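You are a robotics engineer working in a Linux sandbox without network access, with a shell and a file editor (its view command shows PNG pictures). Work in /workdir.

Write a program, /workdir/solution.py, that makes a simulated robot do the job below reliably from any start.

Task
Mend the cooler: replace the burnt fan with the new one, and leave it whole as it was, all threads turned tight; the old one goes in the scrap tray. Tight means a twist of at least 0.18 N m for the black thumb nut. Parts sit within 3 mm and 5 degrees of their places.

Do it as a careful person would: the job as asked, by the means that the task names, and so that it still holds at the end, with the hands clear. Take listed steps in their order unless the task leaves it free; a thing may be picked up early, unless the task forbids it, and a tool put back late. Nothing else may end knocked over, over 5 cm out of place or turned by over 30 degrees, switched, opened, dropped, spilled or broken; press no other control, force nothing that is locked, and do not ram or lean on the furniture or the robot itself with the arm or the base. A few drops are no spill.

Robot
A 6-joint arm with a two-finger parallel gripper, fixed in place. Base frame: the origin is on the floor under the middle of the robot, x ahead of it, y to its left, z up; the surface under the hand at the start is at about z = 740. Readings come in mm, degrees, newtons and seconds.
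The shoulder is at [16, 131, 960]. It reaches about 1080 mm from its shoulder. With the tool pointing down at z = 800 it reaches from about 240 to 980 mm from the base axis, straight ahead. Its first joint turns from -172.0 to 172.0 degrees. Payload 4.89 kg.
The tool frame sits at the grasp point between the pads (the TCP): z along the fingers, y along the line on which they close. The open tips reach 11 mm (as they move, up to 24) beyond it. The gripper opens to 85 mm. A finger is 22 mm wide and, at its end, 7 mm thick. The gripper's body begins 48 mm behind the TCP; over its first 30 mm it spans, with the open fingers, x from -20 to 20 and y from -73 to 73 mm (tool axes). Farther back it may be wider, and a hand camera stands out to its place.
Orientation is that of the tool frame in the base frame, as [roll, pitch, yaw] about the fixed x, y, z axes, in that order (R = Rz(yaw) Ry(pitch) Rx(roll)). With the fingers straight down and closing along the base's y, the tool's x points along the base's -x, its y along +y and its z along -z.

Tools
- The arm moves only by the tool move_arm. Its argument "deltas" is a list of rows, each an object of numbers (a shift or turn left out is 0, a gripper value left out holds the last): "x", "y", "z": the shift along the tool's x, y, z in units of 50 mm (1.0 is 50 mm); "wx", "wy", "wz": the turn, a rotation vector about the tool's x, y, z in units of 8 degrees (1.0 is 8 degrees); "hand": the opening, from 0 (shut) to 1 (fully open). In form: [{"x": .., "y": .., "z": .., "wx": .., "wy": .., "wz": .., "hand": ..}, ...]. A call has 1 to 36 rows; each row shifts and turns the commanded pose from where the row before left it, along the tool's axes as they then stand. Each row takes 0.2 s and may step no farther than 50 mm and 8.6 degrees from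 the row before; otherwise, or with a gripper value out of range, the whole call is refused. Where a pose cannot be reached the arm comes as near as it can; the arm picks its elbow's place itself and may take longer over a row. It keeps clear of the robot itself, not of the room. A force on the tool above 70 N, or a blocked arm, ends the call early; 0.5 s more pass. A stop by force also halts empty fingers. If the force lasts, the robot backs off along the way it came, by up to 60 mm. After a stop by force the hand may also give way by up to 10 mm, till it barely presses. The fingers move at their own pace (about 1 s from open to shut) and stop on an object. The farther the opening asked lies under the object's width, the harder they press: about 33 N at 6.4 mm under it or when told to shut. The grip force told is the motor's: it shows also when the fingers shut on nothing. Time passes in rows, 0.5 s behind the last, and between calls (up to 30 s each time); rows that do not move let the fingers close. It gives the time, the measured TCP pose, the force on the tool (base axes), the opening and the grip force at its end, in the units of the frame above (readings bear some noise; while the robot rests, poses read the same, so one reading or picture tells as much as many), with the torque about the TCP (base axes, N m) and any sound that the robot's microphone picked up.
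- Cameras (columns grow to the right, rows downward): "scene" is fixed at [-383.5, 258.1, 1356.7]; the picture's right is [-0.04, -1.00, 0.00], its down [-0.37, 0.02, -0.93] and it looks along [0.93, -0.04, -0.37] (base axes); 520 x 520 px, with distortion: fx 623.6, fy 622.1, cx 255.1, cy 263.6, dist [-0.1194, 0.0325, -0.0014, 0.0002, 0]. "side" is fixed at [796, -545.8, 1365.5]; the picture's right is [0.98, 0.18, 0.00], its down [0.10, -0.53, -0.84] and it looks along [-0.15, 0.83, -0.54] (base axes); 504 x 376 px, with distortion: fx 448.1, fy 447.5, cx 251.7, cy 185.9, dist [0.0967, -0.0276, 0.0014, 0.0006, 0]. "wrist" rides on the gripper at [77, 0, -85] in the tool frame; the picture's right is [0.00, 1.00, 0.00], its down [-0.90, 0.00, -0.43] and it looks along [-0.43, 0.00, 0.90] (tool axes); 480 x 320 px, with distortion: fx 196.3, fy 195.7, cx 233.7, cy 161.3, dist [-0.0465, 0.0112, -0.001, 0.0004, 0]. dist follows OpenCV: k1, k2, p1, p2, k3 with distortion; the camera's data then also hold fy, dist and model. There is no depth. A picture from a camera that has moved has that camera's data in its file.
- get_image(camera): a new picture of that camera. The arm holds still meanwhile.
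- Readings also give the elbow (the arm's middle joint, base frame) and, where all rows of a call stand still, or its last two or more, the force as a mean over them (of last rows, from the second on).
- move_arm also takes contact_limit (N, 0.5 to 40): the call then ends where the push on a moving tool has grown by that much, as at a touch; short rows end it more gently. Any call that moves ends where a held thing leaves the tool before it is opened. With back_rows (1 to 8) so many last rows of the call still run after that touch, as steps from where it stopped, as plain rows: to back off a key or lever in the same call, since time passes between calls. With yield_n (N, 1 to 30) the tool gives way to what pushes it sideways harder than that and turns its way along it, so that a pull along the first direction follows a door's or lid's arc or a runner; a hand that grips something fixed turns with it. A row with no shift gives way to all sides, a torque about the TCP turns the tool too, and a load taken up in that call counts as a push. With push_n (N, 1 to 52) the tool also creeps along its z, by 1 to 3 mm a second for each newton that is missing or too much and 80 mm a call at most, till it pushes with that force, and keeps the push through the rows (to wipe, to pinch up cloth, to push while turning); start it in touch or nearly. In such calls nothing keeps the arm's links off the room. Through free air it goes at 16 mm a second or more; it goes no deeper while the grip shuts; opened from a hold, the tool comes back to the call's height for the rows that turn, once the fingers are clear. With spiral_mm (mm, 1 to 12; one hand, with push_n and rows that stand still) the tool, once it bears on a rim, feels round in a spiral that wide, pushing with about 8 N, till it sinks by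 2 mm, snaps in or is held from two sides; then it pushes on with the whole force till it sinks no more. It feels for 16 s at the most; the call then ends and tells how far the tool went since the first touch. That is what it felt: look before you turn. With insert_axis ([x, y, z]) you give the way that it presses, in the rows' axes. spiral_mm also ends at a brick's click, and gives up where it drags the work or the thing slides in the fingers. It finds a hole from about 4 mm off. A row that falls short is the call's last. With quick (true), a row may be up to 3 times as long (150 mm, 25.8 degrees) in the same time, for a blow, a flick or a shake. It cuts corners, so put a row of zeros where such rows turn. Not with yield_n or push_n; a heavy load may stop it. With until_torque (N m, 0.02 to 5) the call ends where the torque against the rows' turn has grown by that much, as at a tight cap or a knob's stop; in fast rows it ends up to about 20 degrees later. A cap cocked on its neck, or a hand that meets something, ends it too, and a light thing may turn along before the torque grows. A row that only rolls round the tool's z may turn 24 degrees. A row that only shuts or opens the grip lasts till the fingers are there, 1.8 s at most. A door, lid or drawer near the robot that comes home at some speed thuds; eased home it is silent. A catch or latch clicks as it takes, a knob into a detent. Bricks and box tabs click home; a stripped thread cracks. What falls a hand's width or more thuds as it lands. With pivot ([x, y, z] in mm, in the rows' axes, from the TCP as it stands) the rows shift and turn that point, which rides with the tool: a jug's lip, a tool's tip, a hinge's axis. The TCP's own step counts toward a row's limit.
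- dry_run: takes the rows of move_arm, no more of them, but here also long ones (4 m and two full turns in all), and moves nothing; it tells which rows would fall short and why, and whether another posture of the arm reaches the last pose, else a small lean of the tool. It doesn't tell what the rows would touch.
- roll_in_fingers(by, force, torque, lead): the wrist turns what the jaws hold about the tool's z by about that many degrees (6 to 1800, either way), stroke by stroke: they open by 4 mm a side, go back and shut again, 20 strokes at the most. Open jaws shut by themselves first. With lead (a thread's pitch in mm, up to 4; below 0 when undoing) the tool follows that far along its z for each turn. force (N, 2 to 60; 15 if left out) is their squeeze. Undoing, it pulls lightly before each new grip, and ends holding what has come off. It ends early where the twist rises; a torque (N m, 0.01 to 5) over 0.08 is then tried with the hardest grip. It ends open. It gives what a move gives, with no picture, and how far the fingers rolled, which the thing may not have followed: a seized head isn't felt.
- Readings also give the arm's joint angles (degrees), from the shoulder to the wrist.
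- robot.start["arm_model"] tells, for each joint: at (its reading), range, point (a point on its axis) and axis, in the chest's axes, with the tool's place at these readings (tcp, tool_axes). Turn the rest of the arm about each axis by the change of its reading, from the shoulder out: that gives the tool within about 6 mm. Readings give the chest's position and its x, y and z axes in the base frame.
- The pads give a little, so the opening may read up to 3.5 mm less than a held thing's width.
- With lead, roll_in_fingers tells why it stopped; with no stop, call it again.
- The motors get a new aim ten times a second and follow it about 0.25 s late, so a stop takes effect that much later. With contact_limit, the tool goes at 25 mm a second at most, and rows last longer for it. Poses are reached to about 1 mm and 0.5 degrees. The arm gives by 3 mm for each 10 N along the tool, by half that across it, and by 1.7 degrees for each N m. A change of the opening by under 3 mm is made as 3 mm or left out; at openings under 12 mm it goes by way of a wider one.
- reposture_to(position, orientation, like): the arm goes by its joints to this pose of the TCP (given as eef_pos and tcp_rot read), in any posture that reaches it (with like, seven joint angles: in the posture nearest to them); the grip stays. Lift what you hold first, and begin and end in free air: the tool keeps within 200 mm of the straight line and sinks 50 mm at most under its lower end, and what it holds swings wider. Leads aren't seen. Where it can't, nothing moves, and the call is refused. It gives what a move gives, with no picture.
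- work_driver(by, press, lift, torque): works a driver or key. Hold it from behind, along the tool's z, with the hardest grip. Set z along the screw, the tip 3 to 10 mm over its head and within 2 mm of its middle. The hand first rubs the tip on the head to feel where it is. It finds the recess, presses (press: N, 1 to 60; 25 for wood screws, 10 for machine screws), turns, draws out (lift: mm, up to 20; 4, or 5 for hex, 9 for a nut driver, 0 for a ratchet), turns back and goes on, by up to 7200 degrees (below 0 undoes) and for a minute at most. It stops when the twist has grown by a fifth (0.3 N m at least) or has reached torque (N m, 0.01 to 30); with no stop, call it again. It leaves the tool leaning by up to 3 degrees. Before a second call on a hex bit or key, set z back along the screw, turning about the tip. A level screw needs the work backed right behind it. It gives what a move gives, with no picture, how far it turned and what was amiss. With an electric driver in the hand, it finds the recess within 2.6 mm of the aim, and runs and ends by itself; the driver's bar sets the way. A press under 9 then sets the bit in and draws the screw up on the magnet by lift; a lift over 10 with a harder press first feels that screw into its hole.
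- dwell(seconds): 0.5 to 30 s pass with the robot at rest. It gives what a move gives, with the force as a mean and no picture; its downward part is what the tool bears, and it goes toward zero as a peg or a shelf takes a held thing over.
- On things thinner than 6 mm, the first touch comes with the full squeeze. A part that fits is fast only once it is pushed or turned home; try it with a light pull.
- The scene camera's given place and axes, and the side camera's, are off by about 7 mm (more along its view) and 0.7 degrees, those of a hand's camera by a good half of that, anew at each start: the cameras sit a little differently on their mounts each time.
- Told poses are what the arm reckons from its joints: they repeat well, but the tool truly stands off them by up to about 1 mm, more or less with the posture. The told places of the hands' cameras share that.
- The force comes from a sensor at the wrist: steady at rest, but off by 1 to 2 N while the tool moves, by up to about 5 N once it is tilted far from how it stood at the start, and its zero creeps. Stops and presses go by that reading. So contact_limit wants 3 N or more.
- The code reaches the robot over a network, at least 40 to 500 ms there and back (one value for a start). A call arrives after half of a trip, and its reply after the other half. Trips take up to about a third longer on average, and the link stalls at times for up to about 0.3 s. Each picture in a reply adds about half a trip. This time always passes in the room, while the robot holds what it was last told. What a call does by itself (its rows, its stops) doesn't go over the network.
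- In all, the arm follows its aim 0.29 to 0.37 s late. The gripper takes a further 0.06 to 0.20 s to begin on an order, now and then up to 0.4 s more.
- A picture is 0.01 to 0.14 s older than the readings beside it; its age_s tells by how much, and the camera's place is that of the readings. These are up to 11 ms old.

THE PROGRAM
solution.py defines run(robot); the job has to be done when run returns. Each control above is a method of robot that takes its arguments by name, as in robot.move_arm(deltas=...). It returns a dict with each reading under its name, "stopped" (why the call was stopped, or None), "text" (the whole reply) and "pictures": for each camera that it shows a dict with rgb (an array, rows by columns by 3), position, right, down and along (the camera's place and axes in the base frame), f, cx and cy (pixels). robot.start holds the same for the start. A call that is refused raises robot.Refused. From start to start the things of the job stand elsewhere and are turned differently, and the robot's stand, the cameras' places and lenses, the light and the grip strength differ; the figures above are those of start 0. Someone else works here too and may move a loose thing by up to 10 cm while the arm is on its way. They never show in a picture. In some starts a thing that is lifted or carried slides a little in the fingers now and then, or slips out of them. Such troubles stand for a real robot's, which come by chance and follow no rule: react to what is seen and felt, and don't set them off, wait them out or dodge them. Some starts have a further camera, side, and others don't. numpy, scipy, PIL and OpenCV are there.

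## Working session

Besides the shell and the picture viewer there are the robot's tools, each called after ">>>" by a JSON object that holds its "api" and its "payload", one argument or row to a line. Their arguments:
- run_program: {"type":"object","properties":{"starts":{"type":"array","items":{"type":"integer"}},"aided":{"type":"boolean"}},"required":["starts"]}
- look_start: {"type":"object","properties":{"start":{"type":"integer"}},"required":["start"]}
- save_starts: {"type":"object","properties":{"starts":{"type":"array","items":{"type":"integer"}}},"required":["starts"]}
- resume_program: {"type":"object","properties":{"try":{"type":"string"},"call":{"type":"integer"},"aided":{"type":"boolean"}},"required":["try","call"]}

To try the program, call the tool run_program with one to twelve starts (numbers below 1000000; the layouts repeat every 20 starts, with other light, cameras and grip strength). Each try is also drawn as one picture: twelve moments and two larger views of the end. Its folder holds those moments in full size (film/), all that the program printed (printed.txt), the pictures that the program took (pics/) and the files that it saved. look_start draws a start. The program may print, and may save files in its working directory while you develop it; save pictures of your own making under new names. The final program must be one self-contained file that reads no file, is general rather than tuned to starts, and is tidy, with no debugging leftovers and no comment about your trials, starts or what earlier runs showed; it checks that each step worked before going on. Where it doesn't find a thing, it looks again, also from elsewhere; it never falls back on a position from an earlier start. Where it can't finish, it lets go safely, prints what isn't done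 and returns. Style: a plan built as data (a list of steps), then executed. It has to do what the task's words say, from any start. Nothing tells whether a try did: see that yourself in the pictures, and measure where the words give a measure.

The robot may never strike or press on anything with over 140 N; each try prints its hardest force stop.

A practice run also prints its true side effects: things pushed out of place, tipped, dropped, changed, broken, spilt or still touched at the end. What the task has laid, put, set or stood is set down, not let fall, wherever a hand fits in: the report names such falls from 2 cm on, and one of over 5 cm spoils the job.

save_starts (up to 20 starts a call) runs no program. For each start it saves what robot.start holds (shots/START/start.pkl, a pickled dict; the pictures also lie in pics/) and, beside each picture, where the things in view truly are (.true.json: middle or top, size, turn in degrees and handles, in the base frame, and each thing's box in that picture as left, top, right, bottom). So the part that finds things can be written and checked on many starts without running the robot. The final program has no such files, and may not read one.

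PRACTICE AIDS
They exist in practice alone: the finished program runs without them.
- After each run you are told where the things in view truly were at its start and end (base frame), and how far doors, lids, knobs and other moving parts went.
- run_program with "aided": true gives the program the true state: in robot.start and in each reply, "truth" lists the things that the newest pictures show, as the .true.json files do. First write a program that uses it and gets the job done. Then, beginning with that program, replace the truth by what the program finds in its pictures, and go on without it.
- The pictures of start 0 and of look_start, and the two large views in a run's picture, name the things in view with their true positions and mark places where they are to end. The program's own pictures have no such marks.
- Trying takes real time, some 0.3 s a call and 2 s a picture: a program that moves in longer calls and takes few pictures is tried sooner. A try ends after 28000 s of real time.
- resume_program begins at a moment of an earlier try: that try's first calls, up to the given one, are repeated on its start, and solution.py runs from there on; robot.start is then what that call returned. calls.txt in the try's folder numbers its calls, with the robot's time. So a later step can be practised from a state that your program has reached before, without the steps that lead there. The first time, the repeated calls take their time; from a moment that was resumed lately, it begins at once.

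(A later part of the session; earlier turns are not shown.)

```bash
cd /workdir; cat src/c_vision.py src/d_arm.py
```

```text
# ---------------------------------------------------------------------------- pictures

MAT_RGB = np.float32([100, 140, 109])
EDGE_BINS = 8

Fit = namedtuple("Fit", "pose support fill seen")


class Mount:
    """How the hand camera sits on the tool: as told, and the calibrated correction to that."""

    def __init__(self, start):
        tool = frame(start["eef_pos"])
        tool[:3, :3] = Rotation.from_matrix(np.transpose(start["arm_model"]["tool_axes"])).as_matrix()
        self.told = inverse(tool) @ self.camera_pose(start["pictures"]["wrist"])
        self.correction = frame()
        self.slack = 7.0        # how far off the camera may still be

    @staticmethod
    def camera_pose(picture):
        pose = frame(picture["position"])
        axes = np.transpose([picture["right"], picture["down"], picture["along"]])
        pose[:3, :3] = Rotation.from_matrix(axes).as_matrix()
        return pose


class View:
    """An undistorted, white-balanced picture of the hand camera with its colour and edge maps."""

    def __init__(self, picture, mount, opening):
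        self.mount = mount
        self.tool = Mount.camera_pose(picture) @ inverse(mount.told)
        self.focal = np.array([picture["f"], picture.get("fy", picture["f"])])
        self.centre = np.array([picture["cx"], picture["cy"]])
        self.height, self.width = picture["rgb"].shape[:2]
        lens = np.array([[self.focal[0], 0, self.centre[0]], [0, self.focal[1], self.centre[1]], [0, 0, 1]])
        maps = cv2.initUndistortRectifyMap(lens, np.float64(picture.get("dist", np.zeros(5))), None, lens,
                                           (self.width, self.height), cv2.CV_32FC1)
        image = cv2.remap(np.float32(picture["rgb"]), *maps, cv2.INTER_CUBIC, borderMode=cv2.BORDER_REPLICATE)
        self.image = cv2.GaussianBlur(self._balance(image), (0, 0), 0.7)
        self.clear = ~self.cover([Box(self.tool @ box.pose, box.half + mount.slack) for box in finger_boxes(opening)], 2)
        self.clear[:2] = self.clear[-2:] = self.clear[:, :2] = self.clear[:, -2:] = False
        self.colours = self._classify()
        self.ridges = self._ridges()

    @staticmethod
    def _balance(image):
        pixels = image[::3, ::3].reshape(-1, 3)
        mat = pixels[(pixels[:, 1] > 1.15 * pixels[:, 0]) & (pixels[:, 1] > 1.08 * pixels[:, 2]) & (pixels[:, 1] > 45)]
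        if len(mat) < 300:
            return image
        return image * MAT_RGB / np.median(mat[mat[:, 1] >= np.percentile(mat[:, 1], 30)], 0)

    def _classify(self):
        r, g, b = cv2.split(self.image)
        level = (r + g + b) / 3
        scale, light = level + 18, level / MAT_RGB.mean()
        redness = (r - np.maximum(g, b)) / scale
        grey = 1 - ramp((np.maximum(np.maximum(r, g), b) - np.minimum(np.minimum(r, g), b)) / scale, 0.15, 0.25)
        maps = {"mat": ramp((g - np.maximum(r, b)) / scale, 0.08, 0.16) * ramp(light, 0.2, 0.35),
                "dark": np.maximum(grey * (1 - ramp(light, 0.7, 1.0)), 1 - ramp(light, 0.2, 0.35)),
                "metal": grey * ramp(light, 0.35, 0.55),
                "grey": grey,
                "white": grey * ramp(light, 0.8, 1.1),
                "blue": ramp((b - np.maximum(r, g)) / scale, 0.15, 0.35),
                "yellow": ramp((np.minimum(r, g) - b) / scale, 0.25, 0.45) * (1 - ramp(redness, 0.33, 0.43)),
                "red": ramp(redness, 0.6, 0.9)}
        maps["brown"] = ramp(redness, 0.08, 0.18) * (1 - maps["red"]) * (1 - maps["yellow"])
        return np.float16([maps[name] for name in COLOURS])

    def gradients(self):
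        return [cv2.Sobel(self.image, cv2.CV_32F, *order, scale=1 / 8) for order in ((1, 0), (0, 1))]

    def _ridges(self):
        """For each direction, how much more of an edge runs that way here than round about."""
        gx, gy = self.gradients()
        xx, xy, yy = (gx * gx).sum(2), (gx * gy).sum(2), (gy * gy).sum(2)
        ridges = []
        for angle in np.arange(EDGE_BINS) * np.pi / EDGE_BINS:
            c, s = float(np.cos(angle)), float(np.sin(angle))
            across = np.maximum(s * s * xx - 2 * s * c * xy + c * c * yy, 0)
            strength = np.tanh(np.sqrt(across) / 12) * (across / (xx + yy + 1e-3)) ** 2
            ridges.append((cv2.GaussianBlur(strength, (0, 0), 1) - cv2.blur(strength, (13, 13))) * self.clear)
        return np.float16(ridges)

    def camera(self):
        return self.tool @ self.mount.told @ self.mount.correction

    def pixels(self, local):
        """Picture positions of points given in the camera's frame."""
        return local[..., :2] / np.maximum(local[..., 2:], 5) * self.focal.astype(local.dtype) + self.centre.astype(local.dtype)

    def project(self, points):
        return self.pixels(carry(inverse(self.camera()), points))

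    def cells(self, pixels):
        """Row and column indices; what lies outside the picture falls on its blind border."""
        return (np.clip(pixels[..., 1] + 0.5, 0, self.height - 1).astype(int),
                np.clip(pixels[..., 0] + 0.5, 0, self.width - 1).astype(int))

    def at_height(self, pixels, z):
        """Where the rays through the pixels come down to height z."""
        camera = self.camera()
        rays = np.c_[(pixels - self.centre) / self.focal, np.ones(len(pixels))] @ camera[:3, :3].T
        return camera[:3, 3] + rays * ((z - camera[2, 3]) / np.minimum(rays[:, 2], -0.05))[:, None]

    def cover(self, boxes, margin):
        """The pixels that the boxes cover."""
        mask = np.zeros((self.height, self.width), np.uint8)
        for box in boxes:
            local = carry(inverse(self.camera()), box.skin(max(box.half)))
            outline = self.pixels(local[local[:, 2] > 10])
            if len(outline) > 2:
                cv2.fillConvexPoly(mask, cv2.convexHull(np.int32(np.round(outline))), 1)
        return cv2.dilate(mask, np.ones((2 * margin + 1, 2 * margin + 1), np.uint8)) > 0

    def bench(self):
        """The pixels within the outline of the mat."""
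        mat = cv2.morphologyEx(np.uint8(self.colours[MAT] > 0.5), cv2.MORPH_OPEN, np.ones((5, 5), np.uint8))
        mask = np.zeros_like(mat)
        mat[self.image.mean(2) < 0.55 * MAT_RGB.mean()] = 0
        if mat.any():
            cv2.fillConvexPoly(mask, cv2.convexHull(cv2.findNonZero(mat)), 1)
        return mask > 0


# ---------------------------------------------------------------------------- fitting models to pictures

class Evidence:
    """Rates poses of a shape by its colours and edges, and by the mat around it, in some views.

    A colour says nothing behind a screen, or where one of the known things shows the same colour.
    """
    ALIKE = ({"dark", "metal", "grey", "white"}, {"brown", "dark"})

    def __init__(self, shape, views, known=(), screens=(), bench_only=False):
        self.views, self.spacing = views, shape.spacing
        self.patches = self._thin(shape.patches, 6, 220)
        self.edges = self._thin(shape.edges, 12, 260)
        self.votes = []
        for view in views:
            votes = (2 * view.colours - 1) * (view.clear & ~view.cover(screens, 0))
            off_bench = ~view.bench() if bench_only else False
            for colour in np.unique(self.patches[:, 7]).astype(int):
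                alike = {COLOURS[colour]}.union(*(group for group in self.ALIKE if COLOURS[colour] in group))
                boxes = [box for thing in known for box, shown in zip(thing.boxes(), thing.shape.colours) if shown in alike]
                mute = view.cover(boxes, 2) | off_bench
                votes[colour][mute] = np.minimum(votes[colour][mute], 0)
            self.votes.append(votes)

    @staticmethod
    def _thin(rows, weight_column, count):
        kept = np.float32(rows[np.random.default_rng(0).permutation(len(rows))[:count]])
        kept[:, weight_column] *= len(rows) / len(kept)
        return kept

    def __call__(self, poses):
        return np.concatenate([self._rate(poses[i:i + 300]) for i in range(0, len(poses), 300)])

    def _rate(self, poses):
        patches, edges, total = self.patches, self.edges, np.zeros(len(poses))
        outward = 0.6 * self.spacing * (edges[:, 6:9] + edges[:, 9:12])
        for view, votes in zip(self.views, self.votes):
            local = np.float32(inverse(view.camera()) @ poses)
            axes, origins = local[:, :3, :3].transpose(0, 2, 1), local[:, None, :3, 3]
            eyes = -np.einsum("hij,hj->hi", axes, origins[:, 0])

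            def facing(rows, column):
                normals = rows[:, column:column + 3]
                return eyes @ normals.T - (rows[:, :3] * normals).sum(1)

            points = patches[:, :3] @ axes + origins
            area = patches[:, 6] * np.maximum(facing(patches, 3), 0) / np.linalg.norm(points, axis=2)
            total += (area * votes[(patches[:, 7].astype(int), *view.cells(view.pixels(points)))]).sum(1)

            points = edges[:, :3] @ axes + origins
            pixels = view.pixels(points)
            run = view.pixels(points + edges[:, 3:6] @ axes) - pixels
            direction = np.round(np.arctan2(run[..., 1], run[..., 0]) * EDGE_BINS / np.pi).astype(int) % EDGE_BINS
            faces = facing(edges, 6) > 0, facing(edges, 9) > 0
            ridge = edge_shows(*faces, edges) * view.ridges[(direction, *view.cells(pixels))]
            outside, inside = (votes[MAT][view.cells(view.pixels(points + side * outward @ axes))] for side in (1, -1))
            contrast = (faces[0] ^ faces[1]) * np.maximum(outside, 0) * np.maximum(-inside, 0)
            total += self.spacing * (2.0 * ridge + 1.5 * contrast) @ edges[:, 12]
        return total

    def seeds(self, turns, level, rng):
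        """Poses, so turned and with their origin at that level, that put a patch on a pixel of its colour."""
        view, colours = self.views[-1], self.patches[:, 7].astype(int)
        colour = np.bincount(colours, self.patches[:, 6]).argmax()
        weights = cv2.blur(np.float32(self.votes[-1][colour] > 0.3), (5, 5)).ravel().astype(float) ** 2 + 1e-9
        rows, columns = np.divmod(rng.choice(weights.size, len(turns), p=weights / weights.sum()), view.width)
        patches = np.einsum("hij,hj->hi", turns[:, :3, :3], rng.choice(self.patches[colours == colour, :3], len(turns)))
        return frame(view.at_height(np.c_[columns, rows], level + patches[:, 2]) - patches) @ turns


def edge_shows(first_face, second_face, edges):
    return (first_face ^ second_face) | (first_face & second_face & (edges[:, 13] > 0))


def evolve(evidence, seeds, spread, rng, families=6, rounds=8):
    """Improves the best distinct seeds by random steps of shrinking spread; best first."""
    parents = []
    for seed in seeds[np.argsort(-evidence(seeds))[:200]]:
        if len(parents) < families and all(distance(seed, other) > 2 * np.abs(spread[:, :3]).max()
                                           or angle_between(seed, other) > 25 for other in parents):
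            parents.append(seed)
    parents = np.array(parents)
    for scale in np.geomspace(1, 0.12, rounds):
        steps = rng.normal(size=(len(parents), 90, len(spread))) * rng.uniform(0.3, 1, (len(parents), 90, 1))
        steps[:, 0] = 0
        children = nudged(parents[:, None], scale * steps @ spread)
        scores = evidence(children.reshape(-1, 4, 4)).reshape(len(parents), -1)
        parents = children[np.arange(len(parents)), scores.argmax(1)]
    return parents[np.argsort(-scores.max(1))]


Match = namedtuple("Match", "view points normals targets found")


def match_edges(view, gradients, shape, pose, reach, screens=()):
    """For each visible edge sample, the nearest clear edge of the picture within reach pixels."""
    eye = view.camera()[:3, 3]
    edges = shape.exposed(pose, view).edges
    sight = carry(inverse(pose), eye) - edges[:, :3]
    edges = edges[edge_shows((sight * edges[:, 6:9]).sum(1) > 0, (sight * edges[:, 9:12]).sum(1) > 0, edges)]
    points = carry(pose, edges[:, :3])
    pixels = view.project(points)
    run = view.project(points + edges[:, 3:6] @ pose[:3, :3].T) - pixels
    lengths = np.linalg.norm(run, axis=1)
    visible = view.clear[view.cells(pixels)] & (lengths > 0.35 * np.median(lengths))
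    for box in screens:
        visible &= ~box.hides(points, eye)
    if not visible.any():
        return Match(view, np.zeros((0, 3)), np.zeros((0, 2)), np.zeros(0), np.zeros(0, bool))
    pixels, normals = pixels[visible], unit(run[visible, ::-1] * (1, -1))
    offsets = np.arange(-reach - 0.5, reach + 0.51, 0.5)
    probes = np.float32(pixels[:, None] + offsets[:, None] * normals[:, None])
    gx, gy = (cv2.remap(image, probes, None, cv2.INTER_CUBIC) for image in gradients)
    across = np.linalg.norm(gx * normals[:, None, :1] + gy * normals[:, None, 1:], axis=2)
    along = np.linalg.norm(gx * normals[:, None, 1:] - gy * normals[:, None, :1], axis=2)
    before, here, after = across[:, :-2], across[:, 1:-1], across[:, 2:]
    peaks = (here >= before) & (here > after) & (here > 2.5) & (here > 1.5 * along[:, 1:-1])
    merit = peaks * np.sqrt(np.minimum(here, 40)) * np.exp(-0.5 * (offsets[1:-1] / (0.7 * reach)) ** 2)
    best = np.arange(len(pixels)), merit.argmax(1)
    fine = 0.25 * (before[best] - after[best]) / np.minimum(before[best] - 2 * here[best] + after[best], -1e-6)
    targets = (pixels * normals).sum(1) + offsets[1:-1][best[1]] + np.clip(fine, -0.25, 0.25)
    return Match(view, edges[visible, :3], normals, targets, merit[best] > 0)


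def misfits(matches, pose):
    """Pixel distances of the matched edges from the model's."""
    return np.concatenate([np.where(match.found, (match.view.project(carry(pose, match.points)) * match.normals).sum(1)
                                    - match.targets, 99) for match in matches])


def solve(errors, values, tolerance):
    """Robust least squares for values that are expected to be about 1 in size."""
    now, identity = errors(values), np.eye(len(values))
    slopes = np.transpose([(errors(values + step) - now) / 0.01 for step in 0.01 * identity])
    for _ in range(6):
        weights = (np.abs(now) < 50) / (1 + (now / tolerance) ** 2) ** 2
        values = values - np.linalg.solve(slopes.T @ (slopes * weights[:, None]) + identity,
                                          slopes.T @ (weights * now) + values)
        now = errors(values)
    return values


def refine(shape, guess, views, spread, screens=(), reaches=(3, 2, 1.5)):
    """Snaps the model's edges to those of the pictures, and tells how well it then fits."""
    gradients = [view.gradients() for view in views]
    pose, values = guess, np.zeros(len(spread))
    for reach in reaches:
        matches = [match_edges(view, slopes, shape, pose, reach, screens) for view, slopes in zip(views, gradients)]
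        values = solve(lambda steps: misfits(matches, nudged(guess, steps @ spread)), values, reach / 2)
        pose = nudged(guess, values @ spread)
    errors = np.abs(misfits(matches, pose))
    support = float(np.mean(errors < 0.8)) if len(errors) > 10 else 0.0
    return Fit(pose, support, *colour_fill(shape, pose, views, screens))


def track(shape, guess, views, spread, rng, screens=()):
    """Fits a shape that lies within about spread of the guess."""
    evidence = Evidence(shape.exposed(guess, views[-1]), views, screens=screens)
    seeds = nudged(guess, np.vstack([np.zeros(len(spread)), rng.normal(size=(500, len(spread)))]) @ spread)
    return refine(shape, evolve(evidence, seeds, spread / 2, rng, families=3)[0], views, spread, screens)


def colour_fill(shape, pose, views, screens=()):
    """The share of the visible surface that has its colour, and the best share in view."""
    right = total = seen = 0.0
    for view in views:
        eye, patches = view.camera()[:3, 3], shape.exposed(pose, view).patches
        points, normals = carry(pose, patches[:, :3]), patches[:, 3:6] @ pose[:3, :3].T
        area = patches[:, 6] * np.maximum((unit(eye - points) * normals).sum(1), 0)
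        cells = view.cells(view.project(points))
        visible = view.clear[cells]
        for box in screens:
            visible &= ~box.hides(points, eye)
        right += (area * visible * view.colours[(patches[:, 7].astype(int), *cells)]).sum()
        total += (area * visible).sum()
        seen = max(seen, (area * visible).sum() / area.sum())
    return float(right / max(total, 1e-6)), float(seen)


def calibrate(shape, guess, views, rng):
    """Fits the camera's mount and the shape's place on the bench to views from all round."""
    mount, gradients = views[0].mount, [view.gradients() for view in views]
    poses = [track(shape, guess, [view], freedom((6, 6, 5), (0.3, 0.3, 1)), rng).pose for view in views]

    def errors(steps):
        mount.correction = frame(3 * steps[:3], 0.25 * steps[3:6])
        return misfits(matches, nudged(guess, steps[6:] @ flat(20, 5)))

    values = np.zeros(9)
    for tolerances in ((40, 4, 1.5), (1,), (0.6,)):
        matches = [match_edges(view, slopes, shape, pose, 2) for view, slopes, pose in zip(views, gradients, poses)]
        for tolerance in tolerances:
            values = solve(errors, values, tolerance)
        poses = [nudged(guess, values[6:] @ flat(20, 5))] * len(views)
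    mount.slack = 0.5
    return refine(shape, poses[0], views, flat(2, 1), reaches=(1.5,))


# ---------------------------------------------------------------------------- the arm

class Arm:
    """Takes the tool through poses in the base frame, within the reach and the wrist's range."""
    SPAN = 806.0                                # upper arm and forearm, a little short of straight
    SIDE, FORWARD, HAND = 133.3, 99.7, 242.0    # the three links of the wrist
    NEAREST = 290.0                             # from the base axis
    ROLL_LIMIT = 166.0
    FULL_OPENING = 85.0

    def __init__(self, robot):
        self.robot = robot
        self.shoulder = np.add(robot.start["chest position"], robot.start["arm_model"]["point"][0])
        self.mount = Mount(robot.start)
        self._read(robot.start)
        self.aim = self.pose

    def _read(self, reply):
        self.pose = frame(reply["eef_pos"], Rotation.from_euler("xyz", reply["tcp_rot"], degrees=True).as_rotvec(degrees=True))
        self.opening = reply["gripper_width"]
        self.force = np.array(reply.get("mean force", reply["contact_force"]))
        self.twist = reply["wrist_torque"][2]
        self.let_slip = "left the tool" in (reply["stopped"] or "")

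    def _wrist(self, position, axis):
        """How far upper arm and forearm have to span, and the tool's x at zero roll."""
        wrist = position - self.HAND * axis - self.shoulder
        swing = np.arctan2(wrist[1], wrist[0]) - np.arcsin(min(1, self.SIDE / np.hypot(*wrist[:2])))
        side = np.array([-np.sin(swing), np.cos(swing), 0])
        inward = unit(np.cross(side, axis))
        return np.linalg.norm(wrist - self.SIDE * side + self.FORWARD * inward), inward

    def roll(self, pose):
        """The angle of the last joint at that pose."""
        inward = self._wrist(pose[:3, 3], pose[:3, 2])[1]
        return float(np.degrees(np.arctan2(-inward @ pose[:3, 1], inward @ pose[:3, 0])))

    def posed(self, position, axis, roll):
        inward, pose = self._wrist(position, axis)[1], frame(position)
        pose[:3, :3] = np.c_[inward, np.cross(axis, inward), axis]
        return pose @ frame(turn=roll * UP)

    def reaches(self, pose):
        return (self._wrist(pose[:3, 3], pose[:3, 2])[0] < self.SPAN and np.hypot(*pose[:2, 3]) > self.NEAREST
                and abs(self.roll(pose)) < self.ROLL_LIMIT + 3)

    def path(self, start, end, step=45.0):
        """Poses along the straight line, one to a row; the wrist goes the way round that it can."""
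        ends = np.array([np.r_[pose[:3, 3], pose[:3, 2], self.roll(pose)] for pose in (start, end)])
        count = max(1, int(np.ceil(distance(start, end) / step)))
        while True:
            poses = [self.posed(row[:3], unit(row[3:6]), row[6]) for row in np.linspace(*ends, count + 1)]
            widest = max(map(angle_between, poses, poses[1:]))
            if widest < 8.2:
                return poses[1:]
            count = int(np.ceil(count * widest / 8))

    def follow(self, poses, opening=None, **limits):
        """Goes through the poses; tells whether it got to the last without a stop."""
        for first in range(0, len(poses), 36):
            rows = []
            for pose in poses[first:first + 36]:
                step = inverse(self.aim) @ pose
                values = np.r_[step[:3, 3] / 50, turn_between(frame(), step) / 8].round(5)
                rows.append(dict(zip(("x", "y", "z", "wx", "wy", "wz"), values.tolist())))
                if opening is not None:
                    rows[-1]["hand"] = opening / self.FULL_OPENING
                self.aim = pose
            reply = self.robot.move_arm(deltas=rows, **limits)
            self._read(reply)
            if reply["stopped"] or distance(self.aim, self.pose) > 5 or angle_between(self.aim, self.pose) > 2:
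                self.aim = self.pose
            if reply["stopped"]:
                return False
        return True

    def move(self, pose, step=45.0, **limits):
        return self.follow(self.path(self.aim, pose, step), **limits)

    def settle(self, pose):
        """Takes out what the measured pose still lacks."""
        for _ in range(3):
            if distance(self.pose, pose) < 0.4 and angle_between(self.pose, pose) < 0.3:
                return
            self.aim = self.pose
            self.move(pose)

    def spin(self, angle, lead=0.0, step=24.0, **limits):
        """Rolls about the tool's z, which screws in for a positive angle, and follows the lead."""
        angles = np.linspace(0, angle, int(np.ceil(abs(angle) / (step - 0.1))) + 1)[1:, None]
        return self.follow(list(self.aim @ frame(angles * lead / 360 * UP, angles * UP)), **limits)

    def rest(self):
        """Stands still for a steady reading of the force."""
        self.follow([self.aim] * 3)

    def set_opening(self, opening):
        self._read(self.robot.move_arm(deltas=[{"hand": opening / self.FULL_OPENING}]))

    def look(self):
        return View(self.robot.get_image(camera="wrist")["pictures"]["wrist"], self.mount, self.opening)
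```

```bash
cd /workdir; cat src/e_scene.py src/f_hand.py
```

```text
# ---------------------------------------------------------------------------- what is where

NO_FIT = Fit(None, 0.0, 0.0, 0.0)


def convincing(fit):
    return fit.support > 0.5 and fit.fill > 0.55 and fit.seen > 0.33


def merit(fit):
    return fit.support * fit.fill * min(1, 1.6 * fit.seen)


def foot(shape, pose):
    """The height of the shape's lowest point."""
    return min(box.at(pose).corners()[:, 2].min() for box in shape.boxes)


class Scene:
    """The things on the bench as far as they have been seen, and the room between them."""
    CELLS = np.stack(np.meshgrid(np.arange(100.0, 1100, 10), np.arange(-800.0, 800, 10), indexing="ij"), -1)

    def __init__(self):
        self.things = make_things()
        self.cooler, self.tray = self.things["cooler"], self.things["tray"]
        self.bench = BENCH_Z
        self.mat = np.zeros(self.CELLS.shape[:2], bool)
        self.rng = np.random.default_rng(0)

    def known(self, *ignored):
        return [thing for thing in self.things.values() if thing.pose is not None and thing not in ignored]

    def obstacles(self, *ignored):
        return [box for thing in self.known(*ignored) for box in thing.boxes()]

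    def mounted(self):
        return [thing for thing in self.things.values() if thing.mounted]

    def home(self, thing):
        return self.cooler.pose @ thing.home

    def put_cooler(self, pose):
        for thing in self.mounted():
            thing.pose = at_level(pose, self.bench) @ thing.home

    def at_home(self, thing, pose):
        home = self.home(thing)
        return distance(pose, home) < 2.5 and min(angle_between(other, home) for other in thing.variants(pose)) < 4

    def in_tray(self, pose):
        return self.tray.pose is not None and (np.abs(carry(inverse(self.tray.pose), pose[:3, 3])) < (46, 46, 25)).all()

    def floor(self, pose):
        return self.bench + TRAY_FLOOR * self.in_tray(pose)

    def resting(self, thing, pose):
        """The pose squared up with the floor under it, or None if the thing doesn't lie flat there."""
        axis = np.abs(pose[2, :3]).argmax()
        normal = pose[:3, axis] * np.sign(pose[2, axis])
        level = turned(pose, rotation_onto(normal, UP))
        drop = foot(thing.shape, level) - self.floor(pose)
        flat_enough = normal[2] > np.cos(np.arctan(5 / thing.shape.half().max()))
        return shifted(level, -drop * UP) if flat_enough and abs(drop) < 6 else None

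    def note(self, thing, pose):
        """Notes where a loose thing lies, with its y as level as its symmetry allows."""
        if pose[2, 2] < -0.7 and 180 not in thing.kind.rests:
            pose = pose @ frame(turn=(180, 0, 0))
        if abs(pose[2, 2]) < 0.7:
            pose = min(thing.variants(pose), key=lambda variant: abs(variant[2, 1]))
        resting = self.resting(thing, pose)
        thing.pose = pose if resting is None else resting
        thing.hint = thing.pose[:3, 3]

    def chart(self, view):
        """Notes where the view shows bare mat."""
        cells = view.cells(view.project(np.insert(self.CELLS, 2, self.bench, -1)))
        self.mat |= view.clear[cells] & (view.colours[MAT][cells] > 0.5)

    def clearance(self, boxes, poses, ignored=(), spacing=7.0):
        """How near boxes that ride on the poses come to the things (up to 40), and to the bench."""
        skin = np.vstack([box.skin(max(spacing, box.half.min() / 2)) for box in boxes])
        points = np.vstack([carry(pose, skin) for pose in poses])
        gap = 40.0
        for box in self.obstacles(*ignored):
            gap = box.gap(points[points[:, 2] < box.corners()[:, 2].max() + gap]).min(initial=gap)
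        return float(gap), float(points[:, 2].min() - self.bench)

    def free_spots(self, thing):
        """Level poses on bare mat before the cooler with room for the thing, the best first."""
        points = np.insert(self.CELLS, 2, self.bench + 5, -1)
        free = self.mat.copy()
        for box in self.obstacles(thing):
            free &= box.gap(points) > 28
        offsets = np.stack(np.meshgrid(np.arange(-450.0, 451, 10), np.arange(-450.0, -99, 10)), -1).reshape(-1, 2)
        outline = Box(frame(), thing.shape.half() * (1, 1, 0) + (4, 4, 0)).skin(15)
        for offset in offsets[np.argsort(np.linalg.norm(offsets - thing.aside, axis=1))]:
            spot = self.cooler.pose @ frame((*offset, 0))
            cells = np.round((carry(spot, outline)[:, :2] - self.CELLS[0, 0]) / 10).astype(int)
            if (cells >= 0).all() and (cells < free.shape).all() and free[tuple(cells.T)].all():
                yield spot

    def tray_spots(self):
        offsets = sorted(itertools.product((0, -13, 13, -26, 26), repeat=2), key=lambda offset: np.hypot(*offset))
        return [at_level(self.tray.pose, self.bench + TRAY_FLOOR) @ frame((*offset, 0)) for offset in offsets]

    def search(self, thing, views, shape=None, tumbled=False):
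        """The best fit of a thing anywhere in the last of the views.

        A thing that may have tumbled is sought on all its sides, leaning, and on top of the cooler.
        """
        shape, screens = shape or thing.shape, self.obstacles(thing)
        evidence = Evidence(shape, views, self.known(thing), bench_only=True)
        size, slack = float(shape.half().max()), views[-1].mount.slack
        rests = thing.kind.rests if tumbled else (0,)
        trials = [(rest, self.bench, 0) for rest in rests]
        if tumbled:
            top = max(part.pose[2, 3] + part.shape.half()[2] for part in self.mounted() if part.kind in (PLATE, FAN))
            trials += [(rest, level, 12) for rest in rests for level in (self.bench + 15, top)]
        fits = [(0.0, -1, NO_FIT)]
        for rest, level, lean in trials:
            resting = frame(turn=(0, rest, 0))
            turns = frame(turn=self.rng.normal(size=(3000, 3)) * (lean, lean, 0))
            turns = turns @ frame(turn=self.rng.uniform(0, 360, (3000, 1)) * UP) @ resting
            seeds = evidence.seeds(turns, level - foot(shape, resting), self.rng)
            if level > self.bench + 40:
                seeds[::2, :2, 3] = carry(self.cooler.pose, self.rng.uniform(-1, 1, (1500, 3)) * (100, 35, 0))[:, :2]
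            shift, turn = 4 + size / 10, min(14, 4 + 300 / size)
            spread = freedom((shift, shift, 0.7 * lean + slack / 2), (lean, lean, turn))
            for pose in evolve(evidence, seeds, spread, self.rng)[:3]:
                fit = track(shape, pose, views, spread / 2, self.rng, screens)
                if thing.kind is FIXTURE or abs(min(self.clearance(shape.boxes, [fit.pose], [thing]))) < 6:
                    fits.append((merit(fit) - 0.08 * (lean > 0) - 0.03 * (rest > 0), len(fits), fit))
        return max(fits)[-1]


# ---------------------------------------------------------------------------- handling things

Grasp = namedtuple("Grasp", "tool in_hand")

HOVER = 45.0                    # from where the last straight stretch of the way begins
PITCH_RANGE = (-50.0, 30.0)     # how far the hand can lean close to the bench: camera up, camera down


def outward_lean(point, angle):
    """The rotation vector that swings a tool, pointing down at the point, to point away from the robot."""
    return angle * np.cross(unit(point * (1, 1, 0)), UP)


def grip_pitch(in_hand):
    """By how much the tool is pitched about the closing line from standing square on the held thing."""
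    back = -inverse(in_hand)[:3, 2]
    return float(np.degrees(np.arctan2(back[0], back[2])))


class Hand:
    """Travels, looks, and takes and sets down things."""

    def __init__(self, robot):
        self.arm, self.scene = Arm(robot), Scene()
        self.held, self.in_hand = None, None

    def load(self, tool=np.eye(4)):
        return [box.at(tool @ self.in_hand) for box in self.held.shape.boxes] if self.held else []

    def follow(self, poses, **options):
        """Goes through the poses, minding the held thing; tells whether it went without a stop."""
        arrived = self.arm.follow(poses, **options)
        if self.held and (self.arm.let_slip or self.arm.opening < self.held.width() - 6):
            thing, self.held = self.held, None
            thing.hint = self.arm.pose[:3, 3]
            raise Setback(f"the {thing.name} slipped from the fingers")
        return arrived

    def move(self, pose, step=30.0, **options):
        return self.follow(self.arm.path(self.arm.aim, pose, step), **options)

    def travel(self, goal, opening=None):
        """Goes to the goal over whatever stands in between, no higher than it has to."""
        arm, step = self.arm, 26.0 if self.held else 45.0
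        riders = hand_boxes(max(arm.opening, opening or 0)) + self.load()
        for level, sloping in itertools.product(np.arange(self.scene.bench + 60, 1160, 12), (False, True)):
            first, last = (at_level(pose, max(pose[2, 3], level)) for pose in (arm.aim, goal))
            last = goal if sloping else last
            crossing = [first] + arm.path(first, last, 18)
            if all(map(arm.reaches, crossing[1:])):
                gap, height = self.scene.clearance(riders, crossing, spacing=14)
                if gap > 16 and height > 43:
                    legs = [leg for leg in ((arm.aim, first), (first, last), (last, goal))
                            if distance(*leg) + angle_between(*leg) > 0.05]
                    if not self.follow([pose for leg in legs for pose in arm.path(*leg, step)], opening=opening):
                        raise Setback("the hand was stopped on its way")
                    return
        raise Setback("there is no clear way for the hand")

    def lower(self, goal, force=5.0, beyond=4.0):
        """Goes down until it touches something; tells how far above the goal it ended."""
        near = shifted(goal, 13 * UP)
        if self.arm.aim[2, 3] < near[2, 3] or self.move(near, 5, contact_limit=force):
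            self.move(shifted(goal, -beyond * UP), 2, contact_limit=force)
        return self.arm.pose[2, 3] - goal[2, 3]

    def rise(self, height):
        """Goes straight up, as far as the arm reaches."""
        steps = self.arm.path(self.arm.aim, shifted(self.arm.aim, height * UP), 12)
        self.follow(list(itertools.takewhile(self.arm.reaches, steps)))

    def look(self):
        view = self.arm.look()
        if not self.held and self.scene.cooler.pose is not None:
            self.scene.chart(view)
        return view

    def look_at(self, point, height, yaw=None):
        """A picture from about that height over the point, or None if the hand can't get there."""
        yaw = heading(self.arm.aim) if yaw is None else yaw
        riders = hand_boxes(self.arm.opening) + self.load()
        for more, lean, turn in itertools.product((0, 50, 100), (0, 10, 20, 30, -12, -25), (0, 30, -30, 90, -90, 180)):
            pose = frame(point, outward_lean(point, lean)) @ pointing_down((0, 0, height + more), yaw + turn) @ frame((-25, 0, 0))
            if self.arm.reaches(pose) and self.scene.clearance(riders, [pose], spacing=14)[0] > 25:
                self.travel(pose, None if self.held else Arm.FULL_OPENING)
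                return self.look()
        return None

    def find(self, thing, tumbled=True):
        """Looks for a thing where it was last, then in widening circles; a second view has to bear it out."""
        scene, thing.pose = self.scene, None
        tumbled = tumbled and thing.kind is not FIXTURE
        centre, yaw = np.r_[thing.hint[:2], scene.bench], heading(self.arm.aim)
        for radius, count, height in ((0, 1, 190), (0, 3, 260), (180, 6, 280), (400, 9, 330)):
            for angle in yaw + 360 * np.arange(count) / count + 90 * (count == 3):
                view = self.look_at(carry(frame(centre, angle * UP), np.array([radius, 0, 0])), height, None if radius else angle)
                fit = scene.search(thing, [view], tumbled=tumbled) if view else NO_FIT
                if merit(fit) > 0.25:
                    closer = self.look_at(fit.pose[:3, 3], 110 + thing.shape.half().max(), heading(self.arm.aim) + 75)
                    fit = scene.search(thing, [view, closer], tumbled=tumbled) if closer else fit
                    if convincing(fit):
                        scene.note(thing, fit.pose)
                        return
        raise GiveUp(f"the {thing.name} is nowhere to be seen")

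    def confirm(self, thing):
        """Checks in a new picture that a loose thing lies where it was, and notes its exact place."""
        scene = self.scene
        lying = scene.resting(thing, thing.pose) is not None
        spread = flat(3, 3) if lying else freedom((2, 2, 2), (2, 2, 2))
        screens = scene.obstacles(thing) + self.load(self.arm.pose)
        fit = track(thing.shape, thing.pose, [self.look()], spread, scene.rng, screens)
        if not convincing(fit):
            thing.hint, thing.pose = thing.pose[:3, 3], None
            raise Setback(f"the {thing.name} is not where it was")
        scene.note(thing, fit.pose)

    def grasps(self, thing, pitches):
        """All ways to grip the thing across its y, pitched so about that line from the side that is up."""
        reach, half = tip_reach(thing.width()), thing.shape.half()
        for pose, pitch in itertools.product(thing.variants(thing.pose), pitches):
            side = 90 * round(np.degrees(np.arctan2(pose[2, 0], pose[2, 2])) / 90)
            if abs(pose[2, 1]) > min(abs(variant[2, 1]) for variant in thing.variants(pose)) + (0.1 if side % 180 else 0.6):
                continue
            slants = [(half[0 if side % 180 else 2], pitch)]
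            if side:
                if (pitch < 0) != (side > 0) and side % 180:
                    continue
                slants.append((half[2 if side % 180 else 0] + 2, sum(PITCH_RANGE) - pitch))
            spare = 2.0 if side else thing.kind.spare
            depth = min((height - spare - 11 * abs(np.sin(np.radians(slant)))) / np.cos(np.radians(slant))
                        for height, slant in slants)
            tool = frame(turn=(0, side + pitch, 0)) @ pointing_down((0, 0, reach - depth), 0)
            yield Grasp(pose @ tool, inverse(tool))

    def choose_grasp(self, thing):
        """The squarest grasp with room for the hand; a thing that has tipped is gripped so that it can be stood up."""
        arm, boxes = self.arm, hand_boxes(thing.width() + 14)
        choices = [(0,), (-10, 10), (-20, 20), (-32,)] if tilt(thing.pose) < 45 else [PITCH_RANGE, (-35, 15), (-20, 0)]
        rated = []
        for pitches in choices:
            for grasp in self.grasps(thing, pitches):
                way = [grasp.tool @ frame((0, 0, -back)) for back in (3, 20, HOVER)]
                if all(map(arm.reaches, way + [grasp.tool, shifted(grasp.tool, HOVER * UP)])):
                    gap, height = self.scene.clearance(boxes, way, [thing])
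                    turning = abs(arm.roll(grasp.tool) - arm.roll(arm.aim)) / 150
                    if min(gap, height) > 0:
                        rated.append((min(gap, 14) - turning - abs(pitches[0]) / 20, len(rated), grasp))
            if rated and max(rated)[0] > 2:
                break
        if not rated:
            thing.hint, thing.pose = thing.pose[:3, 3], thing.pose if thing.mounted else None
            raise Setback(f"there is no room to grip the {thing.name}")
        return max(rated)[-1]

    def shut_on(self, thing):
        self.arm.set_opening(thing.width() - 10)
        if abs(self.arm.opening - thing.width() + 1) > 3.5:
            self.arm.set_opening(thing.width() + 14)
            thing.hint, thing.pose = thing.pose[:3, 3], thing.pose if thing.mounted else None
            raise Setback(f"the fingers missed the {thing.name}")

    def take(self, thing):
        """Grips a thing, watching it all the way down, and lifts it clear."""
        if self.held is thing:
            return
        if thing.pose is None:
            self.find(thing)
        grasp = self.choose_grasp(thing)
        self.travel(grasp.tool @ frame((0, 0, -HOVER)), thing.width() + 14)
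        for back in (HOVER, 0):
            if back == 0 and not self.move(grasp.tool, 5, contact_limit=6):
                raise Setback(f"the fingers met something on their way to the {thing.name}")
            if not thing.mounted:
                self.confirm(thing)
                tool = min((pose @ inverse(grasp.in_hand) for pose in thing.variants(thing.pose)),
                           key=lambda pose: angle_between(pose, grasp.tool))
                if distance(tool, grasp.tool) > 5 + back / 4:
                    raise Setback(f"the {thing.name} has shifted")
                grasp = grasp._replace(tool=tool)
            self.arm.settle(grasp.tool @ frame((0, 0, -back)))
        self.shut_on(thing)
        self.hold(thing, grasp.in_hand)

    def hold(self, thing, in_hand):
        """Lifts the gripped thing straight up: off the studs, or off the bench."""
        rise = self.scene.bench + STUD_TOP + 6 - foot(thing.shape, self.arm.pose @ in_hand) if thing.mounted else 20
        self.held, self.in_hand, thing.pose, thing.mounted = thing, in_hand, None, False
        if not self.move(shifted(self.arm.aim, max(rise, 12) * UP), 5, contact_limit=18):
            self.arm.rest()
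            if self.arm.force[2] < -12:
                raise Setback(f"the {thing.name} is caught")

    def check_hold(self):
        """Measures how the thing now sits in the fingers; tells whether that could be seen."""
        view, scene = self.look(), self.scene
        spread = freedom((1.5, 0.5, 4), (0.7, 2.5, 0.7), view.tool)
        fit = track(self.held.shape, view.tool @ self.in_hand, [view], spread, scene.rng)
        if convincing(fit):
            self.in_hand = inverse(view.tool) @ fit.pose
        return convincing(fit)

    def setting(self, spot, yaw, lean):
        """The tool pose that sets the held thing on the spot, as nearly upright as the hand can turn it."""
        pitch = grip_pitch(self.in_hand)
        side = 0 if abs(pitch) < 95 else 90 * np.sign(pitch)
        pose = spot @ frame(turn=yaw * UP) @ frame(turn=(0, np.clip(pitch - side, *PITCH_RANGE) - pitch, 0))
        pose = turned(pose, outward_lean(spot[:3, 3], lean))
        return shifted(pose, (spot[2, 3] - foot(self.held.shape, pose)) * UP) @ inverse(self.in_hand)

    def choose_setting(self, spots, leans=(0,)):
        arm, boxes = self.arm, hand_boxes(self.held.width() + 14)
        for lean in leans:
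            for spot in spots:
                options = [(spot, yaw, lean) for yaw in self.held.kind.yaws if yaw % 90 == 0]
                for option in sorted(options, key=lambda o: abs(arm.roll(self.setting(*o)) - arm.roll(arm.aim))):
                    way = [shifted(self.setting(*option), up * UP) for up in (8, 30, 70)]
                    if all(map(arm.reaches, way)) and self.scene.clearance(boxes + self.load(), way)[0] > 5:
                        return option
        raise Setback(f"there is no room to set the {self.held.name} down")

    def set_down(self, option):
        self.check_hold()
        tool = self.setting(*option)
        self.move(shifted(tool, HOVER * UP))
        if self.lower(tool, beyond=10) > 13:
            self.scene.mat[np.linalg.norm(self.scene.CELLS - tool[:2, 3], axis=-1) < self.held.shape.half().max()] = False
            raise Setback(f"something lies where the {self.held.name} was to go")
        thing = self.let_go()
        self.scene.note(thing, shifted(thing.pose, (option[0][2, 3] - foot(thing.shape, thing.pose)) * UP))
        self.confirm(thing)

    def park(self):
        """Lays the held thing on a free spot of the mat."""
        option = self.choose_setting(self.scene.free_spots(self.held))
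        self.travel(shifted(self.setting(*option), HOVER * UP))
        self.set_down(option)

    def let_go(self):
        thing, self.held = self.held, None
        thing.pose = self.arm.pose @ self.in_hand
        self.arm.set_opening(thing.width() + 14)
        self.move(self.arm.aim @ frame((0, 0, -HOVER)), 12)
        return thing

    def take_squarely(self, thing):
        """Takes a thing, and takes it afresh until it sits square and deep in the fingers."""
        for _ in range(5):
            self.take(thing)
            if self.check_hold() and self.holds_squarely():
                return
            self.park()
        raise Setback(f"the {thing.name} won't sit square in the fingers")

    def holds_squarely(self):
        thing = self.held
        slide = self.in_hand[2, 3] + thing.shape.half()[2] - thing.kind.spare - tip_reach(thing.width())
        return tilt(self.in_hand) > 174 and slide < (3 if thing.kind is NUT else 11)
```

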